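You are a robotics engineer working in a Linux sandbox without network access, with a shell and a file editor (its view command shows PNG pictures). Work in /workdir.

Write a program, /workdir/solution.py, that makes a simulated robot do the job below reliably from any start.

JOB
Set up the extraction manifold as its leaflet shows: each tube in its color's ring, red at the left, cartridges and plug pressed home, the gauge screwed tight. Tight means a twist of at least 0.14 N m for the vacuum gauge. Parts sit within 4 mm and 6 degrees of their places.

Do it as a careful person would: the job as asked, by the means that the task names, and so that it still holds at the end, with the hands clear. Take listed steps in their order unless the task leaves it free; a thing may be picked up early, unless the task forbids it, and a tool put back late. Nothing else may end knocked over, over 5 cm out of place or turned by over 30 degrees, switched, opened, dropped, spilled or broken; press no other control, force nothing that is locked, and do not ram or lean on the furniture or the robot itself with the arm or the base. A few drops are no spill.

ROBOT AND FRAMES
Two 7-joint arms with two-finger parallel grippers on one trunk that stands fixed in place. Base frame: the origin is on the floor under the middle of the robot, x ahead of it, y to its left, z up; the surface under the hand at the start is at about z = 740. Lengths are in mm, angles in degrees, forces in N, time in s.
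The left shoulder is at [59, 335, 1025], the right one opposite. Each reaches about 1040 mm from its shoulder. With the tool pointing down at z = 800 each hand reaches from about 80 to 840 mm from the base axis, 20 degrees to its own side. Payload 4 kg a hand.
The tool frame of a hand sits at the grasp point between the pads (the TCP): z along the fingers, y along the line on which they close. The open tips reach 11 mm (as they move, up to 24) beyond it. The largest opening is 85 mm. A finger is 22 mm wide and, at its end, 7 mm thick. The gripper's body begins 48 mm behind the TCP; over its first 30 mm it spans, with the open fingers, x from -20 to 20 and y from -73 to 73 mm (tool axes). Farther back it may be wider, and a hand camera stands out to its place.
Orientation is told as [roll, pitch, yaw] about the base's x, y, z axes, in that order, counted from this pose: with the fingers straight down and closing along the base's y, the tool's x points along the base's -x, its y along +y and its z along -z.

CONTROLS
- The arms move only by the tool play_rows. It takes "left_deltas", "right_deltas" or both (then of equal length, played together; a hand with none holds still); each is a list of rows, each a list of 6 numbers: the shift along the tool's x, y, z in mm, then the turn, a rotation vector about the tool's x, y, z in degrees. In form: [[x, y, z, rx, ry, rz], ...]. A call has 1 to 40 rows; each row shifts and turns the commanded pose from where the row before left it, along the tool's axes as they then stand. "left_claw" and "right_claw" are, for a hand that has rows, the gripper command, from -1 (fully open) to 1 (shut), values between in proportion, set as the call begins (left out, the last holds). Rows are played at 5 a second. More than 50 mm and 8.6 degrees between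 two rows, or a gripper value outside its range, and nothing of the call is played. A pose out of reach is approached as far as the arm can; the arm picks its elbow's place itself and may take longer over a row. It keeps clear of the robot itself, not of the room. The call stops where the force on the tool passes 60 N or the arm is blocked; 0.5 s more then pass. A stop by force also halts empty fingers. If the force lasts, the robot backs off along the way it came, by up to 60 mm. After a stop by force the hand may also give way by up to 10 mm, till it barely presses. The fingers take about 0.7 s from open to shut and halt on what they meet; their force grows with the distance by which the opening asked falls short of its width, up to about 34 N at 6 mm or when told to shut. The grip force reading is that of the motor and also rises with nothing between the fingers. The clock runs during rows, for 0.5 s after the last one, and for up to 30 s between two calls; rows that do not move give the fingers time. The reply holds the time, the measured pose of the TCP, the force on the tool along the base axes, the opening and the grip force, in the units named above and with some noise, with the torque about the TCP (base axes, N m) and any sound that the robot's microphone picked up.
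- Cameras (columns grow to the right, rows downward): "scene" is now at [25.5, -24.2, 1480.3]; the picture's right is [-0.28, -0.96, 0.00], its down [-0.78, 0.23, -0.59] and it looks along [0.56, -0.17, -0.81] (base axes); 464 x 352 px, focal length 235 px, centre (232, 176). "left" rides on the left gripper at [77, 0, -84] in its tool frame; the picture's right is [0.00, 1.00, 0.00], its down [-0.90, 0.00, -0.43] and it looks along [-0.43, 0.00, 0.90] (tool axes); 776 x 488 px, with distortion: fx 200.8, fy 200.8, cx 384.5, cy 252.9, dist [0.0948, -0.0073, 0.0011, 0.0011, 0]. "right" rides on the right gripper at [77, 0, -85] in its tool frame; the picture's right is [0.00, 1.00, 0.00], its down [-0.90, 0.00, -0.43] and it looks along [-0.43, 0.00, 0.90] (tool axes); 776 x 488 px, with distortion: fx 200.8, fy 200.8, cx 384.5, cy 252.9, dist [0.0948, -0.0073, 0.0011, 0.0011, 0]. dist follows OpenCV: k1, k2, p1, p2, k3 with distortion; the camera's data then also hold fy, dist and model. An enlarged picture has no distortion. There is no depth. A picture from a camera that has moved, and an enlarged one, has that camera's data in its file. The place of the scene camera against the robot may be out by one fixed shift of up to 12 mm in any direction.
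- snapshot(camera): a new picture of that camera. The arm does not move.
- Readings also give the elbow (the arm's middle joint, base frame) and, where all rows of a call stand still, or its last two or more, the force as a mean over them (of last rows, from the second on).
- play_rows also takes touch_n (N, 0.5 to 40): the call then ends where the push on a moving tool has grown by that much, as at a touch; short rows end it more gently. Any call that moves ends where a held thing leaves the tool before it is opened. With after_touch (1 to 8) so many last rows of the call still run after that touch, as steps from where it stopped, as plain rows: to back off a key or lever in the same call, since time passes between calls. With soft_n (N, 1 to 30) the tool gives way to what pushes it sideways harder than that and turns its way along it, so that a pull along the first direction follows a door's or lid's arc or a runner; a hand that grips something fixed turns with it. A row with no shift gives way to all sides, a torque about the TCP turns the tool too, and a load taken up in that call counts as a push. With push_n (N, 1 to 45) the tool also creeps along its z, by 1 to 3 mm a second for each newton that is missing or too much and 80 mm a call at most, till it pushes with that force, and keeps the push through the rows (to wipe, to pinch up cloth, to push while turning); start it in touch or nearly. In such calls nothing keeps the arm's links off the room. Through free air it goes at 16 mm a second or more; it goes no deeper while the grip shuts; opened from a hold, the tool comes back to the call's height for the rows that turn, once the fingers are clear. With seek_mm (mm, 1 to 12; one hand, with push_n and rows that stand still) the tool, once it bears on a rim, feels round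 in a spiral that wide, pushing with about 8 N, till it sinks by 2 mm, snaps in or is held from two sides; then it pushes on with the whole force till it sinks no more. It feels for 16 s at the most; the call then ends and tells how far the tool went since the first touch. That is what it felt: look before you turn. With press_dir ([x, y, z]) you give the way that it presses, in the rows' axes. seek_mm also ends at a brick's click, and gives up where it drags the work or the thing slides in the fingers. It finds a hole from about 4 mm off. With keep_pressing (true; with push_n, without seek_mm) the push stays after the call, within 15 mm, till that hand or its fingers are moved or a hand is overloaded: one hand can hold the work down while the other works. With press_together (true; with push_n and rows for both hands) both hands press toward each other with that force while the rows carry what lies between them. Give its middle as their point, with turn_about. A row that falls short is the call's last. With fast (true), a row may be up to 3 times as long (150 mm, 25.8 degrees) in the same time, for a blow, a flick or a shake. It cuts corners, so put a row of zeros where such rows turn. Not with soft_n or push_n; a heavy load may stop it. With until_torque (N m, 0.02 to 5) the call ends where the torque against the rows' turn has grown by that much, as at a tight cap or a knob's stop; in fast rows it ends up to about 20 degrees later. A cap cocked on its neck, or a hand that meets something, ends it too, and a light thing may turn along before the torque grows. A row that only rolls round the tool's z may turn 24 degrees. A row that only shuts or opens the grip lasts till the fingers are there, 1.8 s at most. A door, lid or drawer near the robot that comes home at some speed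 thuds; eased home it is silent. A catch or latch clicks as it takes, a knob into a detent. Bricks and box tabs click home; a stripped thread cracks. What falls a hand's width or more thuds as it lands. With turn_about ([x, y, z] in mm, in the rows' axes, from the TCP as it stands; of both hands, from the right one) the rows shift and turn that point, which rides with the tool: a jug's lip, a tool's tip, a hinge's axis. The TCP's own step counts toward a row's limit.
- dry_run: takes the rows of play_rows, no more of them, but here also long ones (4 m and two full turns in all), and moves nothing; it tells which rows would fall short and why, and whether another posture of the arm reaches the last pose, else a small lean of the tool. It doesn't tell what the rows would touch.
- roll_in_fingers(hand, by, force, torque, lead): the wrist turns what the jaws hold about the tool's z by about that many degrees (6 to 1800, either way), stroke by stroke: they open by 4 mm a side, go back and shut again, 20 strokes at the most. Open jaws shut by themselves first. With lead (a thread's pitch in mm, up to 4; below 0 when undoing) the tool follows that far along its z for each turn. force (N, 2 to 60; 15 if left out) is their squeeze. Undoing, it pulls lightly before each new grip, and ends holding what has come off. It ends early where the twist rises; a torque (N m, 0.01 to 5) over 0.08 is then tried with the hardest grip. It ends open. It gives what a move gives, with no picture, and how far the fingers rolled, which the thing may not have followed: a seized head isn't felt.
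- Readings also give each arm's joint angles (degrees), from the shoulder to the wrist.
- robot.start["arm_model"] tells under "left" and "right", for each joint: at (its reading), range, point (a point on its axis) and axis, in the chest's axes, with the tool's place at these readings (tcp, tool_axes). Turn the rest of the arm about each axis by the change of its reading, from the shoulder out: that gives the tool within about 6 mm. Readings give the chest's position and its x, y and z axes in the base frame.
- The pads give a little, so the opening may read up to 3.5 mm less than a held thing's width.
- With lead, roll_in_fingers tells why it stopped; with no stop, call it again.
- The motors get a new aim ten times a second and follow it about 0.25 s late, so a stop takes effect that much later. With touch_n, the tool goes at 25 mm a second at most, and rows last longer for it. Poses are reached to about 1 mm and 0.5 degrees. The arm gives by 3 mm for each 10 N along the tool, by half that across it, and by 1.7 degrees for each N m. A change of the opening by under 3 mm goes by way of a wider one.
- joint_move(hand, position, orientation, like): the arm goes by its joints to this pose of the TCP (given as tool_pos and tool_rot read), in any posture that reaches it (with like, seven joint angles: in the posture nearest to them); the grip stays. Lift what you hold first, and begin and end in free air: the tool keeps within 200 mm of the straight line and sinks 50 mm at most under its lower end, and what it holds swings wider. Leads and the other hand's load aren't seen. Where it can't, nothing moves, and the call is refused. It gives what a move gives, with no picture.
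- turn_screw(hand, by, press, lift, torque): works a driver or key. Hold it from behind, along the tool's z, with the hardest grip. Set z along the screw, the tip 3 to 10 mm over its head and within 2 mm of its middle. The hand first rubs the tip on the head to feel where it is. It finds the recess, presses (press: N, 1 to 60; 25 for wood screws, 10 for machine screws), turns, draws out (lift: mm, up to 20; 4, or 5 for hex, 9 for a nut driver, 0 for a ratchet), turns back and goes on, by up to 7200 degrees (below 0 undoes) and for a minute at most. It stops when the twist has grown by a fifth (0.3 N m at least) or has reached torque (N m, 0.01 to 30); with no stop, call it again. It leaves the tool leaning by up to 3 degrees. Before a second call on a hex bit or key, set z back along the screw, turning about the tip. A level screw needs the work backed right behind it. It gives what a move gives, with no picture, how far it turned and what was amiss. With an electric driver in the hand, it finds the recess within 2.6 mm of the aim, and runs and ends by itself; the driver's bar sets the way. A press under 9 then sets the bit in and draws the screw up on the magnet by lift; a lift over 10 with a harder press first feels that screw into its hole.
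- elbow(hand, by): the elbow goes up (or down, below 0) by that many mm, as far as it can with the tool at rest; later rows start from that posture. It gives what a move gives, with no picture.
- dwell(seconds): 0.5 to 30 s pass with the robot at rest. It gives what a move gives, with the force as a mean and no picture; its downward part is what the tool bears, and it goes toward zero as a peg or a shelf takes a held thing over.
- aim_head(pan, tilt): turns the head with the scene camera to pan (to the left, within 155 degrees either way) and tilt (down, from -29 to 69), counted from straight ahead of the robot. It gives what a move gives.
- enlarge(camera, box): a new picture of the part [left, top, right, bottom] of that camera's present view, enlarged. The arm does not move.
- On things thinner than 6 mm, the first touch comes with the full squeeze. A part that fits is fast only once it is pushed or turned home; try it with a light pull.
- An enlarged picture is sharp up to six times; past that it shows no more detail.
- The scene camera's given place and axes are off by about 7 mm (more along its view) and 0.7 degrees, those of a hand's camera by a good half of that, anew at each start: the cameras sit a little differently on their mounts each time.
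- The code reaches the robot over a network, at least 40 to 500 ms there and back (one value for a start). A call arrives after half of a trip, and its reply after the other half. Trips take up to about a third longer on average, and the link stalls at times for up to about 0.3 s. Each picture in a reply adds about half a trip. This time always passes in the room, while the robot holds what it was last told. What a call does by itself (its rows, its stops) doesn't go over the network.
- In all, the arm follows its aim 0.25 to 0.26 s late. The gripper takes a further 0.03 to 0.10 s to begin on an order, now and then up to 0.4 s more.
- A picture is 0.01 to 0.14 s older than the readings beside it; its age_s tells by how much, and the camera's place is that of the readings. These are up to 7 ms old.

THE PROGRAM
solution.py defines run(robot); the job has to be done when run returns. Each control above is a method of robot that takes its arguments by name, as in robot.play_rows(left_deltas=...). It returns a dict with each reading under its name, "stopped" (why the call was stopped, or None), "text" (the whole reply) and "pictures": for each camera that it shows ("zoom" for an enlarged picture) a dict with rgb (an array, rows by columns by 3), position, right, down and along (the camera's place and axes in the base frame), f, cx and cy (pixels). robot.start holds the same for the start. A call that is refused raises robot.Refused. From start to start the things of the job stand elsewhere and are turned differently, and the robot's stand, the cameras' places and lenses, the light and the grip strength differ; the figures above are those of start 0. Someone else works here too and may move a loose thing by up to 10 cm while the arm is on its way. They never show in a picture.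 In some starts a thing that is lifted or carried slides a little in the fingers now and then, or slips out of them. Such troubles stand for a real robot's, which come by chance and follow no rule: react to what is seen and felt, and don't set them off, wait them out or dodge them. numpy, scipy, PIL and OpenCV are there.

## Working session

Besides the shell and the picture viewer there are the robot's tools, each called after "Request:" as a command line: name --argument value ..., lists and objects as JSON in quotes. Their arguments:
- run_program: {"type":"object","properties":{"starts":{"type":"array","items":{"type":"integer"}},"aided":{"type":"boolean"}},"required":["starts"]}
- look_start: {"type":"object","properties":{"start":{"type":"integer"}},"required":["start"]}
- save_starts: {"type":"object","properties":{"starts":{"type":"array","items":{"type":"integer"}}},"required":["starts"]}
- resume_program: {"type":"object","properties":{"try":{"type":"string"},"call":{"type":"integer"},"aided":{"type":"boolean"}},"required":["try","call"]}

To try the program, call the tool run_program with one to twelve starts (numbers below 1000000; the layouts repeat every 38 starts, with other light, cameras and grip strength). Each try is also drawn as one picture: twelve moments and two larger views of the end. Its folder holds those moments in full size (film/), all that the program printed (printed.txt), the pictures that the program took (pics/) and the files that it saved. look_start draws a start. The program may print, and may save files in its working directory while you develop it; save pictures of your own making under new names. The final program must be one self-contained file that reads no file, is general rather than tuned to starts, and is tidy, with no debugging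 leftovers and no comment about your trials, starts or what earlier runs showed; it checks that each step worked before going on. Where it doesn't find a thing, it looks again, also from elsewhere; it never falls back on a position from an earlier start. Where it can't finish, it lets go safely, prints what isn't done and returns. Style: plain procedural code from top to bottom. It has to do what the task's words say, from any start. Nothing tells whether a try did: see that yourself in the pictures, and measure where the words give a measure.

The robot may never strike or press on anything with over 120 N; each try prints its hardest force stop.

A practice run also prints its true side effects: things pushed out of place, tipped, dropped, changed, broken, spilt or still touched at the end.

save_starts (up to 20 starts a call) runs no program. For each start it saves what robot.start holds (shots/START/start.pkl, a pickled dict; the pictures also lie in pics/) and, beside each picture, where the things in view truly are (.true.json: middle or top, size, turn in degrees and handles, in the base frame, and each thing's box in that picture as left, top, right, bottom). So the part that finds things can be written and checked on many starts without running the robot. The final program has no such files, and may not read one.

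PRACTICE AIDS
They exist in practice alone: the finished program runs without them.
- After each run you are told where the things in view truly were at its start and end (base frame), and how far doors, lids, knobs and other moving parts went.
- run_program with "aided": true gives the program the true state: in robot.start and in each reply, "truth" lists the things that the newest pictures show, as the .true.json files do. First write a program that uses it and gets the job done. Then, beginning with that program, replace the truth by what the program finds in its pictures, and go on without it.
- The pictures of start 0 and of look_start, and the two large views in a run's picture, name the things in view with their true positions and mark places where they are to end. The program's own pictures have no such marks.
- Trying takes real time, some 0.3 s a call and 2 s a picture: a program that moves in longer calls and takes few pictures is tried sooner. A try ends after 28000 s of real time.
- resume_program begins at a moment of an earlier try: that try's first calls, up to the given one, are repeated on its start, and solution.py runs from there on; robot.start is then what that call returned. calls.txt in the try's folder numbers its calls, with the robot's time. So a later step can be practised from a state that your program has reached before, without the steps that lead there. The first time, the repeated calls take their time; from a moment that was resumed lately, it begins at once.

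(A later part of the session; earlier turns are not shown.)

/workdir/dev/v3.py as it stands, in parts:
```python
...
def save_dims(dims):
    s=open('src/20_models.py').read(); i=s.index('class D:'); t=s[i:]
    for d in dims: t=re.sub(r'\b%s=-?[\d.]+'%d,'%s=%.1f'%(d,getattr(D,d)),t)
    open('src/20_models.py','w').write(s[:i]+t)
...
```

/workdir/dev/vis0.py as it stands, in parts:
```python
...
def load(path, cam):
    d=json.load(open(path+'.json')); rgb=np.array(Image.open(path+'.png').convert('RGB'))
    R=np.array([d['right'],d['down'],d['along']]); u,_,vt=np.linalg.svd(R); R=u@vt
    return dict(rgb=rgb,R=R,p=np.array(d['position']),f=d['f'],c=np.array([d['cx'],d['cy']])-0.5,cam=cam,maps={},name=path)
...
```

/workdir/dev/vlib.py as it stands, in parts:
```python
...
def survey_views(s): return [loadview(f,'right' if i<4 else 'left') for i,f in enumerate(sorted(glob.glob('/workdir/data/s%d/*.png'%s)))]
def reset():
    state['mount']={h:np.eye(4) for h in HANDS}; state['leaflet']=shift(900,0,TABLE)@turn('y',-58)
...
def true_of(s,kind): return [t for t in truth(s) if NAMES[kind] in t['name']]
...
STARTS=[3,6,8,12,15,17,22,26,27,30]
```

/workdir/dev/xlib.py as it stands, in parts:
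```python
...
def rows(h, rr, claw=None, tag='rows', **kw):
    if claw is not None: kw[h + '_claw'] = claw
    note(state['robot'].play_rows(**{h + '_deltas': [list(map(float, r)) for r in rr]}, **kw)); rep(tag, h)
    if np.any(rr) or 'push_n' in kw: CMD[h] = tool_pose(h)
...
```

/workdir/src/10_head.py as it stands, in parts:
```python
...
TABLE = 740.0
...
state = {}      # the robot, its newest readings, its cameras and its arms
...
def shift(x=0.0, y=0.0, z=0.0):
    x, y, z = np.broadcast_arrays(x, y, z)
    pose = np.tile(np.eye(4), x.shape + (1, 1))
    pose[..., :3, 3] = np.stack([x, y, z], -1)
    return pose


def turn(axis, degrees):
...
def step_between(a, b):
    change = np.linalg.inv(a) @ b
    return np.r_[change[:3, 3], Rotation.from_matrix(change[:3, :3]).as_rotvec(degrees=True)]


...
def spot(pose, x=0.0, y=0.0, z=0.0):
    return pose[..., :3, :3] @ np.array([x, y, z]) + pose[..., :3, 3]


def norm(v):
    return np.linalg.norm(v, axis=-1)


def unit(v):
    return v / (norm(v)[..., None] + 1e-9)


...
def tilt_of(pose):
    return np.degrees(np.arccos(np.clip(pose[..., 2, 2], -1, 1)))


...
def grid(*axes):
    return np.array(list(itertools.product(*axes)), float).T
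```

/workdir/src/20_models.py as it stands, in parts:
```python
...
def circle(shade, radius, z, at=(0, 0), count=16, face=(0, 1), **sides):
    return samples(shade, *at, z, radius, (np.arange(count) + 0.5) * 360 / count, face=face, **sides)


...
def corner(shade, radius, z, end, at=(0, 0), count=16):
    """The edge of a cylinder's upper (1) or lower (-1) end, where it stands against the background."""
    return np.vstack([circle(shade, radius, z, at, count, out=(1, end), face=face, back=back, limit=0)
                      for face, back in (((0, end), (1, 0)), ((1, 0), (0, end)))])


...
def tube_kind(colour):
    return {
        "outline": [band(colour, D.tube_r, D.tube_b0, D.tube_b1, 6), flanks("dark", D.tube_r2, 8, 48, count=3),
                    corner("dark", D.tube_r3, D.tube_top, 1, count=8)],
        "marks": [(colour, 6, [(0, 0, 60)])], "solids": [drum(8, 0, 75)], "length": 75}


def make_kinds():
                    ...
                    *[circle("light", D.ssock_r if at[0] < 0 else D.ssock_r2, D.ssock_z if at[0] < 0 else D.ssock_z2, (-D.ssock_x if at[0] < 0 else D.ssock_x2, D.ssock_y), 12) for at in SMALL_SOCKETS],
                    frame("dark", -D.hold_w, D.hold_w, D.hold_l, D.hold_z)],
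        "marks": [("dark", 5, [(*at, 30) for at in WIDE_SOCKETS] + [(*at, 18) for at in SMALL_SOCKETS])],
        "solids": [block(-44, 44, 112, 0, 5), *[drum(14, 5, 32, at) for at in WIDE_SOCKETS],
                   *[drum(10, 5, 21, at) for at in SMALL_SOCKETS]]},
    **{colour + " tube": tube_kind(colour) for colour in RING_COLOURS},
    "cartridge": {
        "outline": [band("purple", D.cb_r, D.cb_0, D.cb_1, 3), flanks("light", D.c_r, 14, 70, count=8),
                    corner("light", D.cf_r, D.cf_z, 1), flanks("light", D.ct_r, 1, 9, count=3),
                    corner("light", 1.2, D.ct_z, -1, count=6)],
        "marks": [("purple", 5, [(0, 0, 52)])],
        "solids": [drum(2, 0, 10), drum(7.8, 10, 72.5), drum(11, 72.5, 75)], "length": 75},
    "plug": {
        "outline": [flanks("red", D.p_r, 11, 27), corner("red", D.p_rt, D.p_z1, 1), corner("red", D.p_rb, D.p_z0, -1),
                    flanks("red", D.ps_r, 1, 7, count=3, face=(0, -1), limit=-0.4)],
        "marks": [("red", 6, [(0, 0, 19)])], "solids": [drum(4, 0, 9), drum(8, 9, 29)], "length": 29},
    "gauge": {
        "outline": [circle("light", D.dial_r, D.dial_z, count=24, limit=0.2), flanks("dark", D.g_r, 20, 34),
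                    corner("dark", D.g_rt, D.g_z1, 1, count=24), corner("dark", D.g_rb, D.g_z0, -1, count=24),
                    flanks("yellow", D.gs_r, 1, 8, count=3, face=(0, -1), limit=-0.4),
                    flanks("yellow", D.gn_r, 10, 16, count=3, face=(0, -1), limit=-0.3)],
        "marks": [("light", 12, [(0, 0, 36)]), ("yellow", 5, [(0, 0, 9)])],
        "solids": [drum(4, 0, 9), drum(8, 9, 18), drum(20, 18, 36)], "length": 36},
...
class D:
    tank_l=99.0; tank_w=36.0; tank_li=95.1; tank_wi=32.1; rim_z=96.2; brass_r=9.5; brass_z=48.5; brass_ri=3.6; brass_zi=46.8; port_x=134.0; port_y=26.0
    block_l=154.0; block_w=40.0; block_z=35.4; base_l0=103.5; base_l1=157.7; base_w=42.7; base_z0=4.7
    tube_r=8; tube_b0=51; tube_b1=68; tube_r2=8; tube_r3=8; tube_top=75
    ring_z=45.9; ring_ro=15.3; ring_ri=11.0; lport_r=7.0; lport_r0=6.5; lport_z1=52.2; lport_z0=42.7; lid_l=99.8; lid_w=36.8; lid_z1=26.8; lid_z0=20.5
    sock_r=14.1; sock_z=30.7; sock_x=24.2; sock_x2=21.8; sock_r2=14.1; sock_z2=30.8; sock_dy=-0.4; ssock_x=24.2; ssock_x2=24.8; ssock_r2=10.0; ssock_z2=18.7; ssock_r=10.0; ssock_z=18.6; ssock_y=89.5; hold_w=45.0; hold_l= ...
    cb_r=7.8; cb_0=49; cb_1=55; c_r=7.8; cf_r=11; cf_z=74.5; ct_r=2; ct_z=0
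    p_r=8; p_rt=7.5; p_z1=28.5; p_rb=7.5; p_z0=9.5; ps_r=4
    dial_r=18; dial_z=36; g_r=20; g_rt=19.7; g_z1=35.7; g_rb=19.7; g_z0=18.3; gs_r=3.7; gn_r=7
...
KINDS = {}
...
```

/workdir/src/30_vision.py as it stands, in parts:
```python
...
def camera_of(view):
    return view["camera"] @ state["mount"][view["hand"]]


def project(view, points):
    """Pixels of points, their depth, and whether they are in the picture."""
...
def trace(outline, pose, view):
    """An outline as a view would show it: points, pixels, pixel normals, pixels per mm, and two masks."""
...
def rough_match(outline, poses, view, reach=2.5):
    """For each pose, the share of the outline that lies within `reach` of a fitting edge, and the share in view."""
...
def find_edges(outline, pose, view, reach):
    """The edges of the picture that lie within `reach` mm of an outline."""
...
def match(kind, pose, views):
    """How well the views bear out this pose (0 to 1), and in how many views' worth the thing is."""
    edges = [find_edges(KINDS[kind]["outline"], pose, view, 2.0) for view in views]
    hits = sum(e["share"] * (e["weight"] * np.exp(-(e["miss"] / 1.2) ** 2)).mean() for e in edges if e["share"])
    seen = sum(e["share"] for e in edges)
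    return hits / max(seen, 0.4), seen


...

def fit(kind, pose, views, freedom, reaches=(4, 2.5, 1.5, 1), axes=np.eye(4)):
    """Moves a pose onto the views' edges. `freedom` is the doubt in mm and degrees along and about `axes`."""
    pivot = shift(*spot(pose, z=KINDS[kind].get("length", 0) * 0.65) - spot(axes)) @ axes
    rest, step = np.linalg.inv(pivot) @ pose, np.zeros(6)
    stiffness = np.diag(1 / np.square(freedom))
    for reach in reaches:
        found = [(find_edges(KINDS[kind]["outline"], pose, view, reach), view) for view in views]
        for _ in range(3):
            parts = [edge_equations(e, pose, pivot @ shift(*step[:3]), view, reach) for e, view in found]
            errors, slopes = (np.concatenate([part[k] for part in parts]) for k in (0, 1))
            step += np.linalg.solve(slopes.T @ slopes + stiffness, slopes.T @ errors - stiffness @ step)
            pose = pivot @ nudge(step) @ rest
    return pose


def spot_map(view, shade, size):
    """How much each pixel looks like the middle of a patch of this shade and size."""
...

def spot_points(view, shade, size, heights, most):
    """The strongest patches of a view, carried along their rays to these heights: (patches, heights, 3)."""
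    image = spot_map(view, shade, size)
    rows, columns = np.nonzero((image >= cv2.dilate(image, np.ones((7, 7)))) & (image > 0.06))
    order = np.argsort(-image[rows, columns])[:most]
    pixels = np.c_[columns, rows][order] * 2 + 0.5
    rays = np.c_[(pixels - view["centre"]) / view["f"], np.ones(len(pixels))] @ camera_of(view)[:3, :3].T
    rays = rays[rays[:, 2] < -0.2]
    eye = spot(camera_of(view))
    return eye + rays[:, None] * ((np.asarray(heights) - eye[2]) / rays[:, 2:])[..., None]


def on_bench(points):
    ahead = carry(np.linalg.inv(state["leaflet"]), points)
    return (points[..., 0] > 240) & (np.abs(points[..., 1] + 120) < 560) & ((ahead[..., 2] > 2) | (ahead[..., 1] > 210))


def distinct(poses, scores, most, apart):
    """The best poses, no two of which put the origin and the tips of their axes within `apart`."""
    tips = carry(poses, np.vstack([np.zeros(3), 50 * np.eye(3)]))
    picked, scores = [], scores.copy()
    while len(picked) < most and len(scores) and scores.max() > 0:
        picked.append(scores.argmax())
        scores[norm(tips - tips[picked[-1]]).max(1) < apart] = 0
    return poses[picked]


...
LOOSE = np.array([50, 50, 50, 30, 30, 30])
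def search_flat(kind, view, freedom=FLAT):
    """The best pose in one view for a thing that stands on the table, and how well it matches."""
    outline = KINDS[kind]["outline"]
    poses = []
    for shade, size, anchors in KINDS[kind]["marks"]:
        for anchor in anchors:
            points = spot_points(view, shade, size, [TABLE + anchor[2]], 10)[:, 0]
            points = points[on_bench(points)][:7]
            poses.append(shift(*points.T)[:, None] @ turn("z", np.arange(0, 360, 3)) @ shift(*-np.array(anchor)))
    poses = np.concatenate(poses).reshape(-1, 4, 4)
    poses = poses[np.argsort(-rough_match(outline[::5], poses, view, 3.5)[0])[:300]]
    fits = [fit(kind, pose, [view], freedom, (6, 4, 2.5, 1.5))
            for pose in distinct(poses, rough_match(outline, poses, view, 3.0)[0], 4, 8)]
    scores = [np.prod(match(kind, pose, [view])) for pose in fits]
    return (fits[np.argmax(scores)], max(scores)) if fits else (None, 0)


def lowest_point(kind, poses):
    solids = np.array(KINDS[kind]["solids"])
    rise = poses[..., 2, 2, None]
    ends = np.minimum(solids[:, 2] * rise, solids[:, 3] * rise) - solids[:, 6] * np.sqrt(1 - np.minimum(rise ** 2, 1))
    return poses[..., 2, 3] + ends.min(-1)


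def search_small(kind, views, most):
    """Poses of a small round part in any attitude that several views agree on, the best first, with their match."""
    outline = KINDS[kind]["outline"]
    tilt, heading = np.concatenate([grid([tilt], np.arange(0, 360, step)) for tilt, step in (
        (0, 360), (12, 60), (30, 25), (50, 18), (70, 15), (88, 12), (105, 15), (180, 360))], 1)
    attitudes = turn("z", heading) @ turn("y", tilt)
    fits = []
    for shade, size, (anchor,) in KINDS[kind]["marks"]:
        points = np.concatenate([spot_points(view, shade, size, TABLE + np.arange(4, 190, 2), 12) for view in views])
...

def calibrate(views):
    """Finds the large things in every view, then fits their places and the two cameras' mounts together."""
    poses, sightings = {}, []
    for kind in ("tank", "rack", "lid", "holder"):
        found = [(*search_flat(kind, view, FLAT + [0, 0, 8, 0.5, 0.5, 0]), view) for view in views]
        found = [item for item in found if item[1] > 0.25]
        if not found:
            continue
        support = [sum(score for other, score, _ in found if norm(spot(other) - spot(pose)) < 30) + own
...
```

View /workdir/pics/a.png

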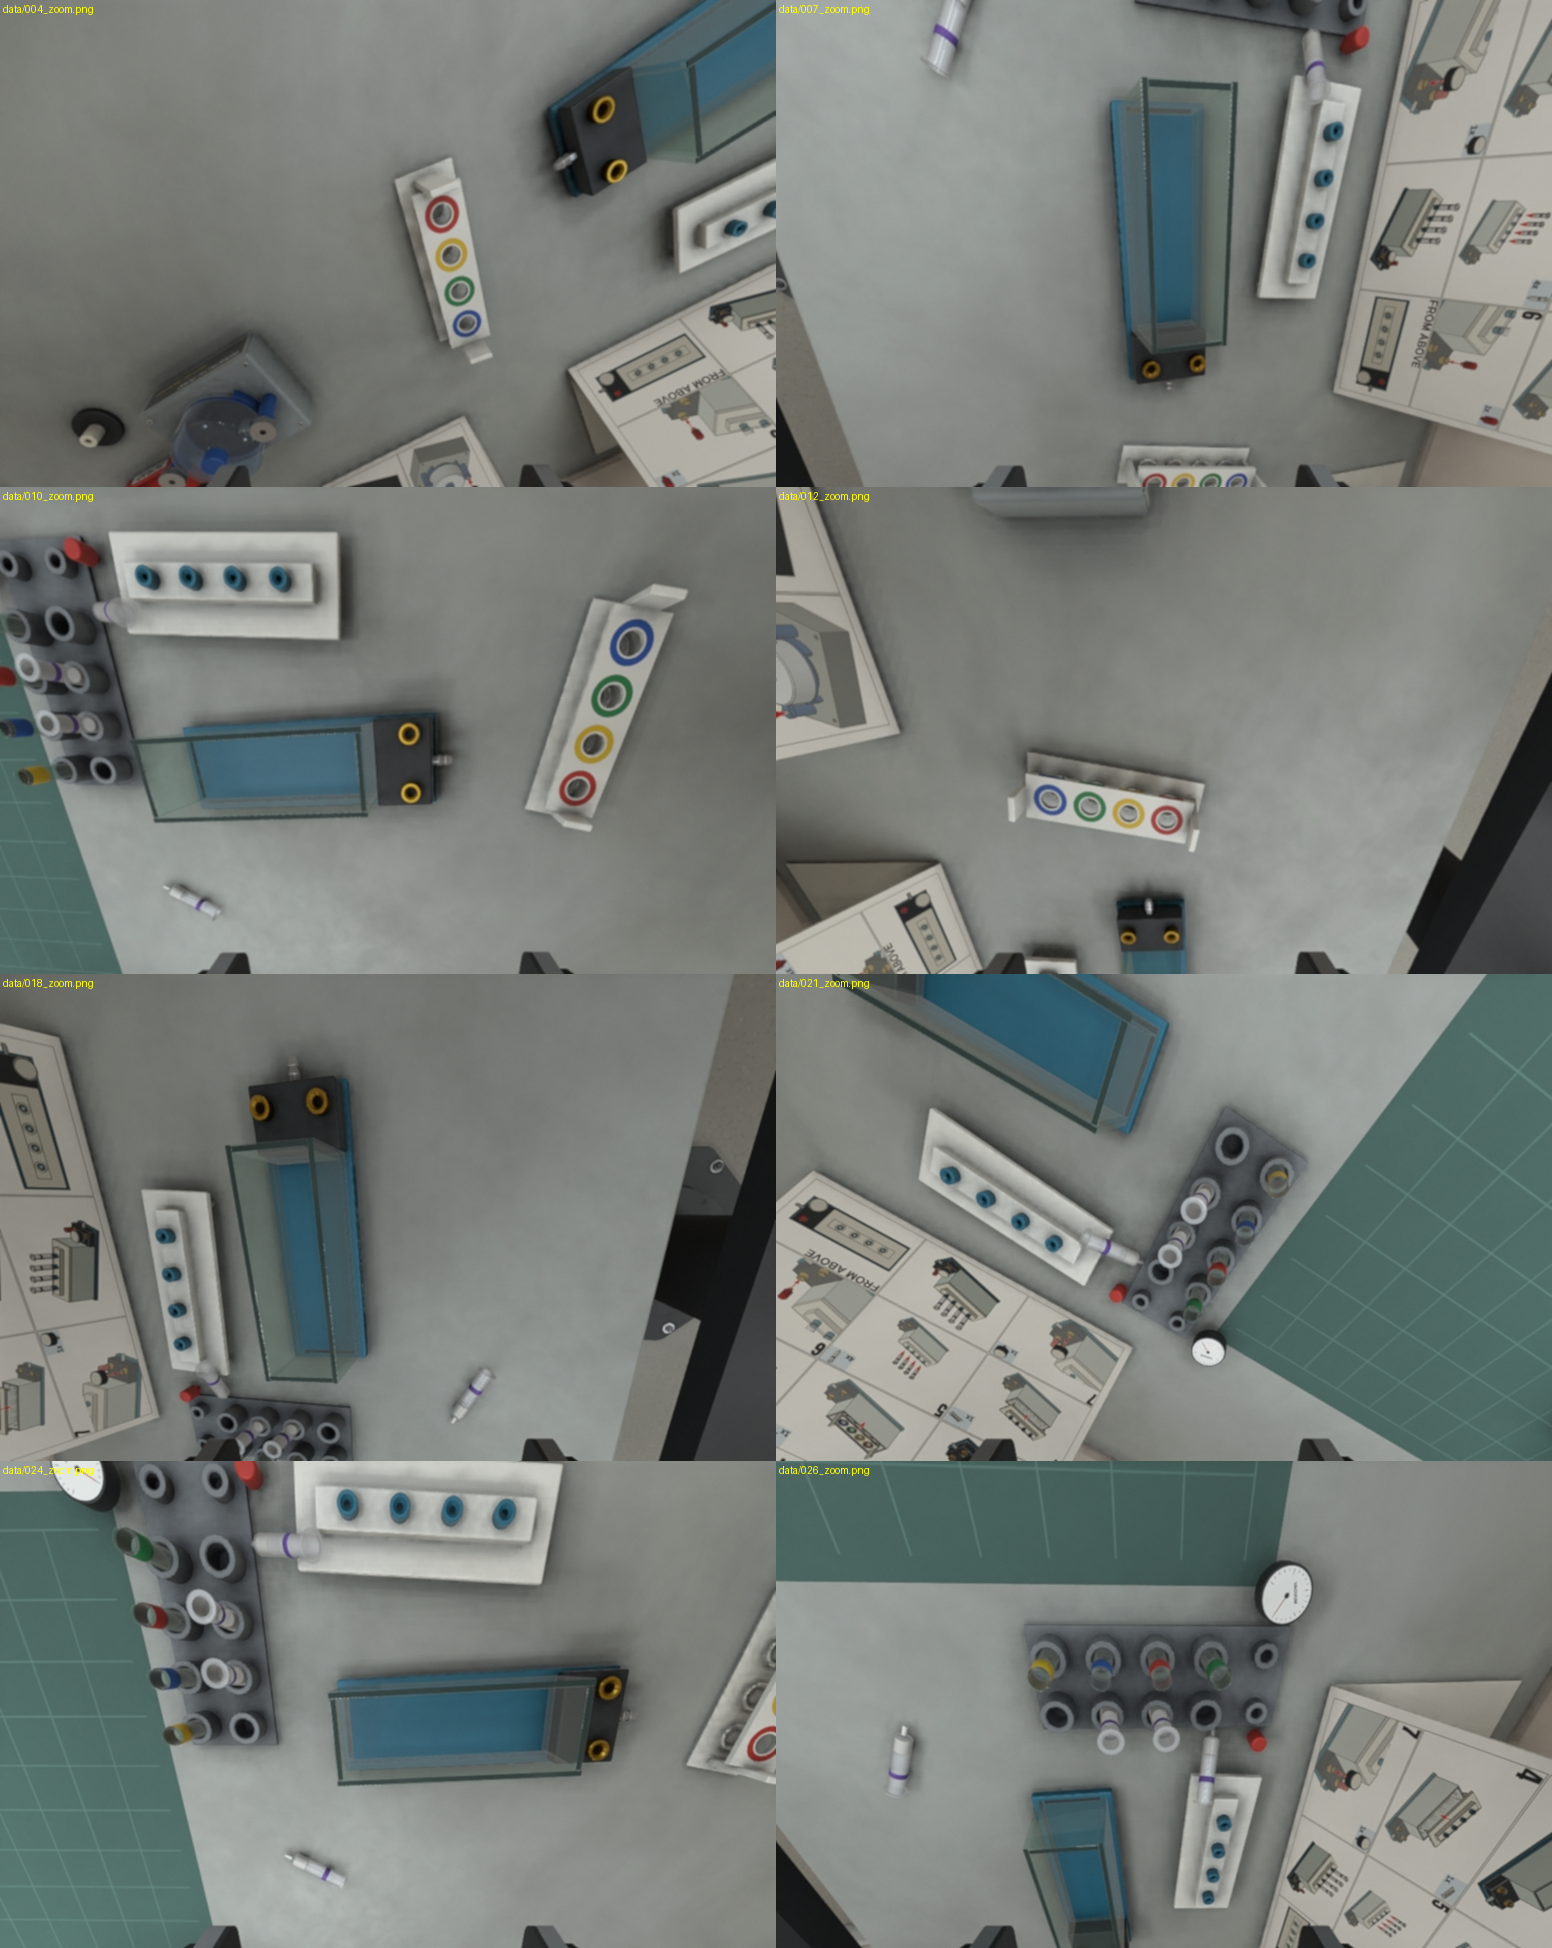

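```bash
cd /workdir; cat > dev/v4.py <<'E'
exec(open('/workdir/dev/vlib.py').read())
C=pickle.load(open('data/cal.pkl','rb')); out={}
for s in (list(map(int,sys.argv[2:])) or STARTS):
    reset(); V=survey_views(s); state['mount']=C[s][0]; out[s]=[]
    for kind in sys.argv[1].split(','):
      for kind in ([c+' tube' for c in RING_COLOURS] if kind=='tube' else [kind]):
        T=true_of(s,kind); t=time.time(); R=search_small(kind,V,len(T)); line='%d %s %.1fs'%(s,kind,time.time()-t)
        for sc,p in R[:len(T)+1]:
            c=spot(p,z=KINDS[kind]['length']/2); k=np.argmin([norm(c-u['centre']) for u in T]); e=c-T[k]['centre']
            line+=' | %.2f %s t%.0f/%d'%(sc,e.round(1) if norm(e)<10 else 'FALSE%s'%c.round(),tilt_of(p),T[k]['tilt'])
            if norm(e)<4: out[s].append([kind,p])
        print(line)
pickle.dump(out,open('data/small_%s.pkl'%sys.argv[1],'wb'))
E
python dev/v4.py cartridge & python dev/v4.py plug,gauge > /tmp/o2; wait; cat /tmp/o2
```

```text
3 cartridge 0.3s | 0.59 [ 0.6  0.4 -0.6] t83/83 | 0.46 [-0.4  0.1 -0.6] t89/87 | 0.24 FALSE[687.  97. 783.] t68/3 | 0.21 FALSE[599. 106. 782.] t68/3
6 cartridge 0.4s | 0.49 [-0.1  0.2 -0.6] t85/87 | 0.48 [-0.2  0.   0.8] t89/87 | 0.45 [-0.1  0.1 -0.2] t88/90 | 0.24 FALSE[686.  99. 783.] t68/3 | 0.18 FALSE[750. 181. 769.] t77/3
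8 cartridge 0.3s | 0.51 [ 1.4 -0.4 -0.3] t86/87 | 0.46 [1.  0.5 0.3] t86/87 | 0.41 [1.2 0.7 0.3] t92/87 | 0.23 FALSE[643.  98. 785.] t65/3
12 cartridge 0.4s | 0.57 [ 1.3  0.  -0.5] t88/87 | 0.51 [ 0.5 -0.3 -0.3] t89/87 | 0.23 FALSE[687. 104. 782.] t70/3 | 0.20 FALSE[598.  98. 780.] t73/3
15 cartridge 0.3s | 0.46 [ 0.7 -0.5  0.2] t89/87 | 0.25 FALSE[709.  79. 777.] t97/53 | 0.21 FALSE[658. 152. 803.] t179/3 | 0.20 FALSE[598. 148. 781.] t72/3
17 cartridge 0.3s | 0.61 [-0.9  0.1  0. ] t93/92 | 0.55 [-0.8 -0.3  0.1] t88/87 | 0.38 [-1.1  0.4  1.6] t94/87 | 0.28 [-1.5  0.1 -5.3] t12/3
22 cartridge 0.4s | 0.44 [ 0.5 -1.1  0.2] t88/87 | 0.41 [ 0.2 -0.7 -0.3] t89/87 | 0.28 FALSE[675. -55. 752.] t88/90 | 0.22 [-1.6 -0.5 -7.9] t14/3
26 cartridge 0.3s | 0.53 [-0.1 -0.5 -1.3] t89/87 | 0.51 [ 0.1 -0.1 -0.3] t88/87 | 0.23 FALSE[636.  97. 785.] t63/3 | 0.21 [-0.  -1.3 -7.1] t14/3
27 cartridge 0.3s | 0.59 [ 0.4 -0.5 -0.1] t87/87 | 0.47 [ 0.8  0.6 -0.2] t87/87 | 0.27 FALSE[586.  96. 808.] t178/6 | 0.23 FALSE[637. 100. 784.] t66/3
30 cartridge 0.3s | 0.53 [ 0.7 -0.2  0.4] t86/87 | 0.45 [-0.4  0.9 -1. ] t84/87 | 0.21 FALSE[660. 132. 783.] t51/3 | 0.20 [-4.6  0.6 -3.4] t26/3
3 plug 0.3s | 0.69 [ 0.1  0.3 -0.7] t1/0 | 0.55 FALSE[655. 148. 802.] t4/0
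3 gauge 1.0s | 0.24 FALSE[547. -15. 787.] t104/0 | 0.22 FALSE[604. -28. 784.] t170/0
6 plug 0.3s | 0.74 [ 0.   0.1 -1. ] t1/0 | 0.55 FALSE[655. 148. 801.] t3/0
6 gauge 0.9s | 0.24 FALSE[ 577. -233.  786.] t104/0 | 0.23 FALSE[ 634. -221.  775.] t178/0
8 plug 0.3s | 0.68 [ 0.1 -1.1  0.1] t91/90 | 0.36 FALSE[656. 155. 792.] t42/90
8 gauge 1.0s | 0.28 FALSE[377. -93. 774.] t172/0 | 0.22 FALSE[ 381. -147.  775.] t176/0
12 plug 0.5s | 0.71 [ 0.5 -0.2 -0.8] t1/0 | 0.54 FALSE[655. 148. 801.] t5/0
12 gauge 1.2s | 0.25 FALSE[ 409. -133.  771.] t170/0 | 0.25 FALSE[449. -97. 777.] t106/0
15 plug 0.3s | 0.72 [-0.1 -0.4 -0.4] t2/0 | 0.57 FALSE[655. 197. 802.] t6/0
15 gauge 1.0s | 0.26 FALSE[ 600. -180.  773.] t177/0 | 0.23 FALSE[ 551. -182.  774.] t172/0
17 plug 0.3s | 0.77 [-0.6  0.4 -0.7] t1/0 | 0.52 FALSE[605.  98. 801.] t5/0
17 gauge 1.2s | 0.68 [-0.5  0.3 -0.8] t94/91 | 0.25 FALSE[ 582. -110.  773.] t175/91
22 plug 0.3s | 0.68 [ 0.3 -0.4 -0.6] t1/0 | 0.31 FALSE[ 574. -483.  791.] t9/0
22 gauge 0.9s | 0.57 [ 0.9 -0.8 -0.3] t3/0 | 0.25 FALSE[ 575. -160.  768.] t166/0
26 plug 0.3s | 0.73 [ 0.1 -0.1 -1. ] t1/0 | 0.47 FALSE[605. 148. 802.] t13/0
26 gauge 0.9s | 0.76 [-0.2  0.3  0.1] t178/180 | 0.29 FALSE[ 536. -149.  774.] t174/180
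27 plug 0.4s | 0.77 [ 0.5  0.1 -0.5] t2/0 | 0.51 FALSE[606. 148. 802.] t4/0
27 gauge 0.9s | 0.24 FALSE[ 351. -173.  775.] t171/0 | 0.23 FALSE[ 336. -122.  793.] t114/0
30 plug 0.4s | 0.56 FALSE[621. 175. 801.] t5/90 | 0.30 FALSE[ 599. -258.  786.] t58/90
30 gauge 1.0s | 0.29 FALSE[ 310. -120.  772.] t171/0 | 0.23 FALSE[ 333. -165.  787.] t109/0
```

```bash
cd /workdir; cat >> dev/vlib.py <<'E'
def patch(view,items,centre,rad,size=260,dots=True):
    px,d,_=project(view,np.array(centre,float)); r=rad*view['f']/d; k=size/(2*r)
    M=np.array([[k,0,size/2-k*px[0]],[0,k,size/2-k*px[1]]]); im=cv2.warpAffine(view['rgb'],M,(size,size),flags=cv2.INTER_CUBIC)
    for kind,pose in items if dots else []:
        e=find_edges(KINDS[kind]['outline'],pose,view,2.0); _,p,_,_,_,sh=trace(KINDS[kind]['outline'],pose,view)
        for u,w,m in zip(p[sh],e['weight'],e['miss']):
            good=w*np.exp(-(m/1.2)**2)>.4
            cv2.circle(im,tuple(np.round((M@np.r_[u,1])*16).astype(int)),20,(0,255,0) if good else (255,0,255),-1,cv2.LINE_AA,4)
    return im
def true_pose(t,kind):
    return shift(*t['centre'])@shift(z=-KINDS[kind]['length']/2)
E
cat > dev/v5.py <<'E'
exec(open('/workdir/dev/vlib.py').read())
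C=pickle.load(open('data/cal.pkl','rb')); rows=[]
for s,kind,i in [(15,'cartridge',1),(3,'cartridge',None),(15,'gauge',0),(27,'gauge',0),(15,'red tube',0),(15,'green tube',0)]:
    reset(); V=survey_views(s); state['mount']=C[s][0]
    t=[u for u in true_of(s,kind) if u['tilt']<10][0]; p=true_pose(t,kind)
    near=[v for v in V if project(v,np.array(t['centre']))[2]]
    p2=fit(kind,p,near,LOOSE,(2,1.5,1)); print(s,kind,match(kind,p,near),match(kind,p2,near),step_between(p,p2))
    ims=[patch(v,[(kind,p2)],t['centre'],45) for v in near][-5:]; ims+=[0*ims[0]]*(5-len(ims)); rows.append(np.hstack(ims))
Image.fromarray(np.vstack(rows)).save('pics/a.png')
E
python dev/v5.py
```

```text
15 cartridge (np.float64(0.3241901871969244), np.float64(4.925925925925926)) (np.float64(0.45807799402945876), np.float64(4.925925925925926)) [ -1.98  -0.15   0.62  -0.17   3.3  -14.03]
3 cartridge (np.float64(0.35201390982813224), np.float64(5.888888888888889)) (np.float64(0.514449492525951), np.float64(5.907407407407407)) [-2.06 -0.27 -0.08  0.76  3.19  6.3 ]
15 gauge (np.float64(0.6191622407542412), np.float64(2.571428571428571)) (np.float64(0.7092687798063032), np.float64(2.553571428571429)) [ 1.51 -1.03  0.08 -0.89 -2.62  6.7 ]
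27 gauge (np.float64(0.6248470028207944), np.float64(5.0)) (np.float64(0.6999828494612103), np.float64(4.982142857142858)) [ 1.34  0.85  0.02  1.81 -1.32 -6.35]
15 red tube (np.float64(0.41785191351200934), np.float64(3.4761904761904763)) (np.float64(0.6216163935297293), np.float64(3.4210526315789473)) [ 0.44  2.27  2.73  2.92 -0.36 10.67]
15 green tube (np.float64(0.42376948883313015), np.float64(3.0952380952380953)) (np.float64(0.5564827526001008), np.float64(3.1)) [ 2.21 -0.08  2.5   0.55 -1.98  5.49]
```

View /workdir/pics/a.png

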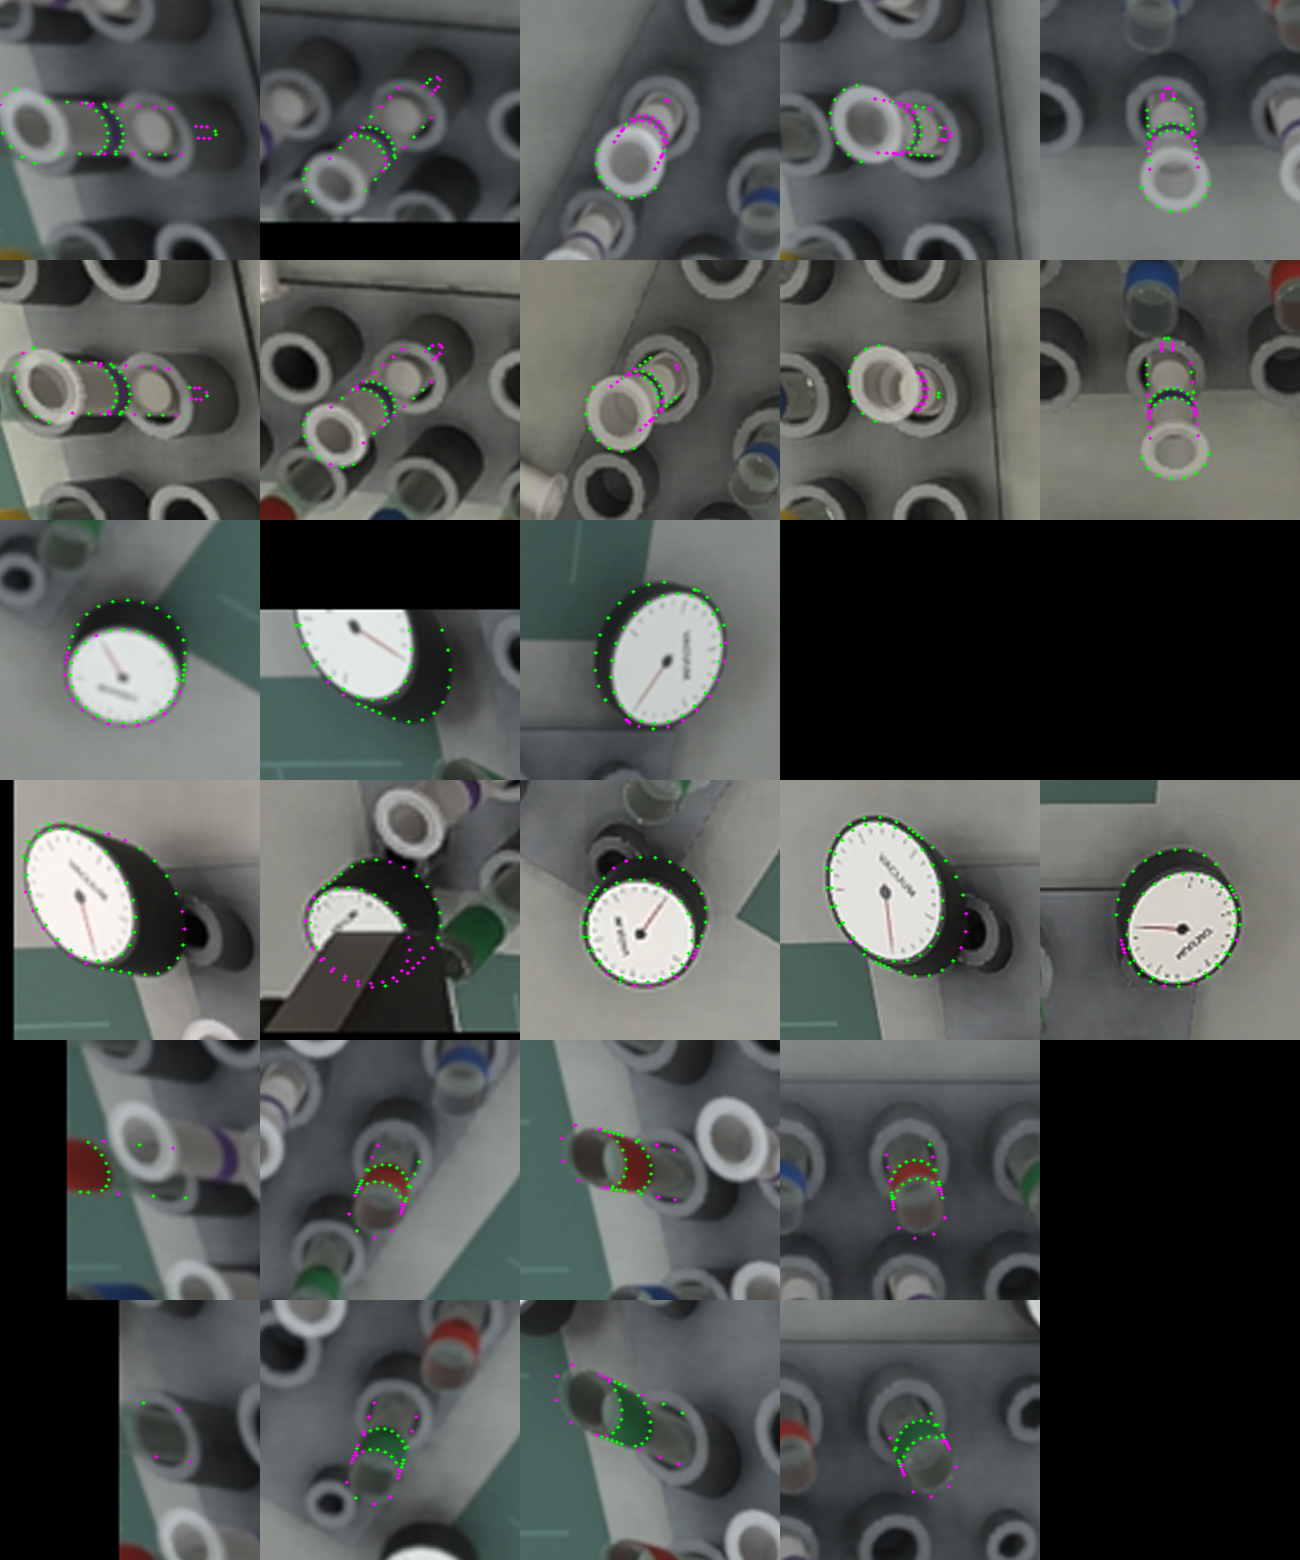

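```bash
cd /workdir; python - <<'E'
s=open('src/30_vision.py').read()
i=s.index('def spot_points'); j=s.index('def on_bench')
s=s[:i]+'''def spot_rays(view, shade, size, most):
    """The rays to the strongest patches on the bench, each scaled to fall by 1."""
    image = spot_map(view, shade, size)
    rows, columns = np.nonzero((image >= cv2.dilate(image, np.ones((7, 7)))) & (image > 0.05))
    pixels = np.c_[columns, rows][np.argsort(-image[rows, columns])] * 2 + 0.5
    rays = np.c_[(pixels - view["centre"]) / view["f"], np.ones(len(pixels))] @ camera_of(view)[:3, :3].T
    rays = rays[rays[:, 2] < -0.2]
    rays = rays / -rays[:, 2:]
    eye = spot(camera_of(view))
    return rays[on_bench(eye + rays * (eye[2] - TABLE - 40))][:most]


'''+s[j:]
s=s.replace('''            points = spot_points(view, shade, size, [TABLE + anchor[2]], 10)[:, 0]
            points = points[on_bench(points)][:7]
''','''            points = eye + spot_rays(view, shade, size, 7) * (eye[2] - TABLE - anchor[2])
''').replace('''    outline = KINDS[kind]["outline"]
    poses = []
''','''    outline, eye = KINDS[kind]["outline"], spot(camera_of(view))
    poses = []
''')
i=s.index('def search_small'); j=s.index('def calibrate')
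s=s[:i]+'''def resting_guesses(kind, view):
    """For each patch of a view that may belong to a round part, its likeliest poses on the table: (score, pose, ray)."""
    tilt, heading = np.concatenate([grid([tilt], np.arange(0, 360, step)) for tilt, step in (
        (0, 360), (14, 60), (32, 24), (52, 15), (70, 12), (88, 8), (105, 15), (180, 360))], 1)
    attitudes = turn("z", heading) @ turn("y", tilt)
    axes, eye = attitudes[:, :3, 2], spot(camera_of(view))
    guesses = []
    for shade, size, height, radius, most in KINDS[kind]["marks"]:
        for ray in spot_rays(view, shade, size, most):
            marks = axes * height + radius * unit(axes * (axes @ ray)[:, None] - ray)
            falls = eye[2] - TABLE + lowest_point(kind, attitudes) - marks[:, 2]
            poses = shift(*(eye + falls[:, None] * ray - marks).T) @ attitudes
            scores = rough_match(KINDS[kind]["outline"][::2], poses, view, 2.5)[0]
            guesses += [(scores[k], poses[k], ray) for k in distinct(poses, scores, 3, 30)]
    return guesses


def search_round(kind, views):
    """Poses of a round part in any attitude that the views agree on, the best first, each with its match."""
    guesses = sorted((guess for view in views for guess in resting_guesses(kind, view)), key=lambda g: -g[0])[:90]
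    if not guesses:
        return []
    lifts = np.arange(0, 50, 3.5)
    poses = np.array([shift(*np.outer(-ray, lifts)) @ pose for _, pose, ray in guesses])
    hits, seen = np.sum([rough_match(KINDS[kind]["outline"], poses, view, 3.0) for view in views], axis=0)
    poses, scores = poses.reshape(-1, 4, 4), (hits / (seen + 0.7) - lifts / 1000).ravel()
    fits = []
    for pose in poses[distinct(poses, scores, 24, 14)]:
        near = [view for view in views if project(view, middle(kind, pose))[2]]
        pose = fit(kind, pose, near, LOOSE, (4, 2.5, 1.5)) if near else pose
        score, seen = match(kind, pose, near)
        if lowest_point(kind, pose) > TABLE - 3 and seen > 1.2 and on_bench(middle(kind, pose)):
            fits.append((score * seen / (seen + 0.3), pose))
    results = []
    for score, pose in sorted(fits, key=lambda item: -item[0]):
        if all(norm(middle(kind, pose) - middle(kind, other)) > 14 for _, other in results):
            results.append((score, pose))
    return results


'''+s[j:]
s=s.replace('''    """The best poses, no two''','''    """Numbers of the best poses, no two''').replace("    return poses[picked]\n","    return picked\n")
s=s.replace("for pose in distinct(poses, rough_match(outline, poses, view, 3.0)[0], 4, 8)]","for pose in poses[distinct(poses, rough_match(outline, poses, view, 3.0)[0], 4, 8)]]")
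s=s.replace('''shift(*spot(pose, z=KINDS[kind].get("length", 0) * 0.65) - spot(axes))''','''shift(*middle(kind, pose) - spot(axes))''')
s=s.replace('''def fit(kind''','''def middle(kind, pose):
    """The middle of the well-seen end of a round part, or the origin of a large thing."""
    return spot(pose, z=KINDS[kind].get("length", 0) * 0.68)


def fit(kind''')
open('src/30_vision.py','w').write(s)
s=open('src/20_models.py').read()
s=s.replace('"marks": [(colour, 6, [(0, 0, 60)])]','"marks": [(colour, 6, 60, 6, 6)]').replace('[("purple", 5, [(0, 0, 52)])]','[("purple", 4, 52, 6.5, 8)]').replace('[("red", 6, [(0, 0, 19)])]','[("red", 6, 19, 0, 6)]').replace('[("light", 12, [(0, 0, 36)]), ("yellow", 5, [(0, 0, 9)])]','[("light", 11, 36, 0, 14), ("dark", 12, 27, 0, 8)]')
s=s.replace('''corner("light", D.cf_r, D.cf_z, 1), flanks''','''corner("light", D.cf_r, D.cf_z, 1), circle("light", D.cf_r, D.cf_z, limit=0.5),
                    circle("light", D.cf_ri, D.cf_z, count=12, out=(-1, 0), limit=0.5), flanks''').replace("cf_r=11;","cf_r=11; cf_ri=7;")
open('src/20_models.py','w').write(s)
E
sed -i 's/search_small(kind,V,len(T))/search_round(kind,V)/' dev/v4.py
python dev/v4.py cartridge & python dev/v4.py plug,gauge > /tmp/o2; wait; cat /tmp/o2
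```

```text
3 cartridge 0.9s | 0.63 [ 0.1 -0.2 -0.2] t3/3 | 0.61 [ 0.1 -0.5 -0.2] t3/3 | 0.57 [ 0.4  0.4 -0.8] t82/83 | 0.48 [-0.2  0.1 -0.5] t88/87 | 0.21 FALSE[676.  37. 767.] t51/83
6 cartridge 0.9s | 0.63 [-0.2 -0.4 -0.2] t3/3 | 0.53 [-0.1  0.2 -0.3] t87/87 | 0.51 [ 0.   0.2 -0.7] t92/90 | 0.48 [ 0.2 -0.1 -0.5] t87/87 | 0.18 FALSE[631. 129. 766.] t52/90
8 cartridge 0.8s | 0.61 [ 1.7 -0.2  0.1] t2/3 | 0.55 [ 1.5  0.  -0.2] t88/87 | 0.53 [ 1.   0.  -0.6] t88/87 | 0.45 [ 1.2  0.5 -0.3] t86/87
12 cartridge 0.9s | 0.62 [ 0.4 -0.5 -0.1] t3/3 | 0.62 [ 0.4 -0.6 -0.2] t3/3 | 0.59 [ 1.2  0.  -0.4] t88/87 | 0.53 [ 0.5 -0.3 -0.4] t88/87 | 0.25 FALSE[724. 110. 761.] t65/3
15 cartridge 0.8s | 0.53 [ 0.3 -0.2  0.3] t3/3 | 0.51 [ 0.2 -0.   0.3] t4/3 | 0.47 [ 0.7 -0.5  0.1] t88/87 | 0.38 [-0.1 -0.9 -0.3] t51/53 | 0.18 FALSE[722.  88. 766.] t102/53
17 cartridge 0.8s | 0.63 [-0.9  0.2  0. ] t92/92 | 0.61 [-0.5 -0.5  0.2] t3/3 | 0.56 [-0.9 -0.1  0.2] t88/87 | 0.47 [-0.2 -0.1  0.2] t87/87 | 0.20 FALSE[634.  16. 797.] t179/92
22 cartridge 0.9s | 0.52 [3.  0.1 0.1] t1/3 | 0.46 [ 0.1 -0.2  0.1] t90/90 | 0.43 [ 0.2 -0.7 -0.5] t89/87 | 0.43 [ 0.4 -1.2  0.7] t88/87 | 0.18 FALSE[684. -35. 764.] t84/90
26 cartridge 0.7s | 0.62 [ 0.2 -0.5 -0.1] t3/3 | 0.61 [ 0.2 -0.3 -0.3] t3/3 | 0.54 [-0.1 -0.4 -0.9] t89/87 | 0.53 [ 0.  -0.1 -0.4] t88/87 | 0.22 FALSE[669. 117. 761.] t66/3
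27 cartridge 0.8s | 0.63 [ 0.8 -0.1  0.3] t3/3 | 0.62 [ 0.5  0.1 -0. ] t5/6 | 0.60 [ 0.5 -0.4 -0.2] t88/87 | 0.50 [ 0.6  0.4 -0.3] t87/87 | 0.27 FALSE[590. 118. 794.] t33/6
30 cartridge 0.7s | 0.58 [ 0.1 -0.8  0.3] t3/3 | 0.58 [ 0.3 -0.2  0.3] t3/3 | 0.52 [ 0.5 -0.2  0.5] t86/87 | 0.49 [ 0.2  0.7 -0.2] t87/87 | 0.19 FALSE[663. 127. 802.] t15/3
3 plug 0.6s | 0.71 [ 0.2  0.2 -0.5] t1/0 | 0.46 FALSE[655. 149. 801.] t14/0
3 gauge 1.3s | 0.71 [ 0.7  0.1 -1. ] t2/0 | 0.32 FALSE[810.  44. 769.] t104/0
6 plug 0.6s | 0.77 [-0.   0.1 -1. ] t2/0 | 0.47 FALSE[655. 149. 801.] t14/0
6 gauge 1.3s | 0.74 [-0.2  0.  -0.8] t2/0 | 0.30 FALSE[826.  31. 768.] t102/0
8 plug 0.6s | 0.69 [ 0.2 -1.1  0.1] t89/90 | 0.47 FALSE[656. 147. 802.] t19/90
8 gauge 1.3s | 0.71 [ 1.2 -0.6  0.4] t2/0 | 0.34 FALSE[835. -14. 770.] t115/0
12 plug 0.6s | 0.73 [ 0.4 -0.2 -0.7] t1/0 | 0.42 FALSE[655. 149. 800.] t23/0
12 gauge 1.2s | 0.74 [ 1.2 -0.1 -1.3] t2/0 | 0.33 FALSE[805.  -2. 770.] t111/0
15 plug 0.6s | 0.76 [ 0.1 -0.4 -0.5] t0/0 | 0.60 FALSE[655. 197. 802.] t7/0
15 gauge 1.3s | 0.63 [ 0.6 -0.7  0.3] t2/0 | 0.31 FALSE[830.  89. 770.] t103/0
17 plug 0.6s | 0.81 [-0.4  0.4 -0.9] t1/0 | 0.53 FALSE[605.  98. 800.] t3/0
17 gauge 1.3s | 0.48 [-2.3  0.1  0.7] t102/91 | 0.31 FALSE[788.  11. 769.] t109/91
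22 plug 0.7s | 0.68 [ 0.2 -0.4 -0.4] t2/0 | 0.40 FALSE[626.  22. 802.] t19/0
22 gauge 1.4s | 0.59 [ 0.9 -0.9 -0.3] t3/0 | 0.28 FALSE[ 827. -147.  774.] t107/0
26 plug 0.6s | 0.75 [ 0.   0.  -0.9] t0/0 | 0.41 FALSE[605. 149. 800.] t23/0
26 gauge 1.3s | 0.30 FALSE[770.  52. 770.] t110/180 | 0.26 [-1.9  2.4  6.4] t107/180
27 plug 0.6s | 0.80 [ 0.5  0.  -0.5] t2/0 | 0.51 FALSE[606. 149. 800.] t8/0
27 gauge 1.3s | 0.66 [ 1.   0.3 -0.1] t2/0 | 0.27 FALSE[773. -54. 771.] t99/0
30 plug 0.6s | 0.58 FALSE[621. 175. 801.] t2/90 | 0.46 [ 1.3 -0.6 -0.3] t86/90
30 gauge 1.2s | 0.73 [0.6 0.  0.3] t2/0 | 0.29 FALSE[757. -38. 771.] t100/0
```

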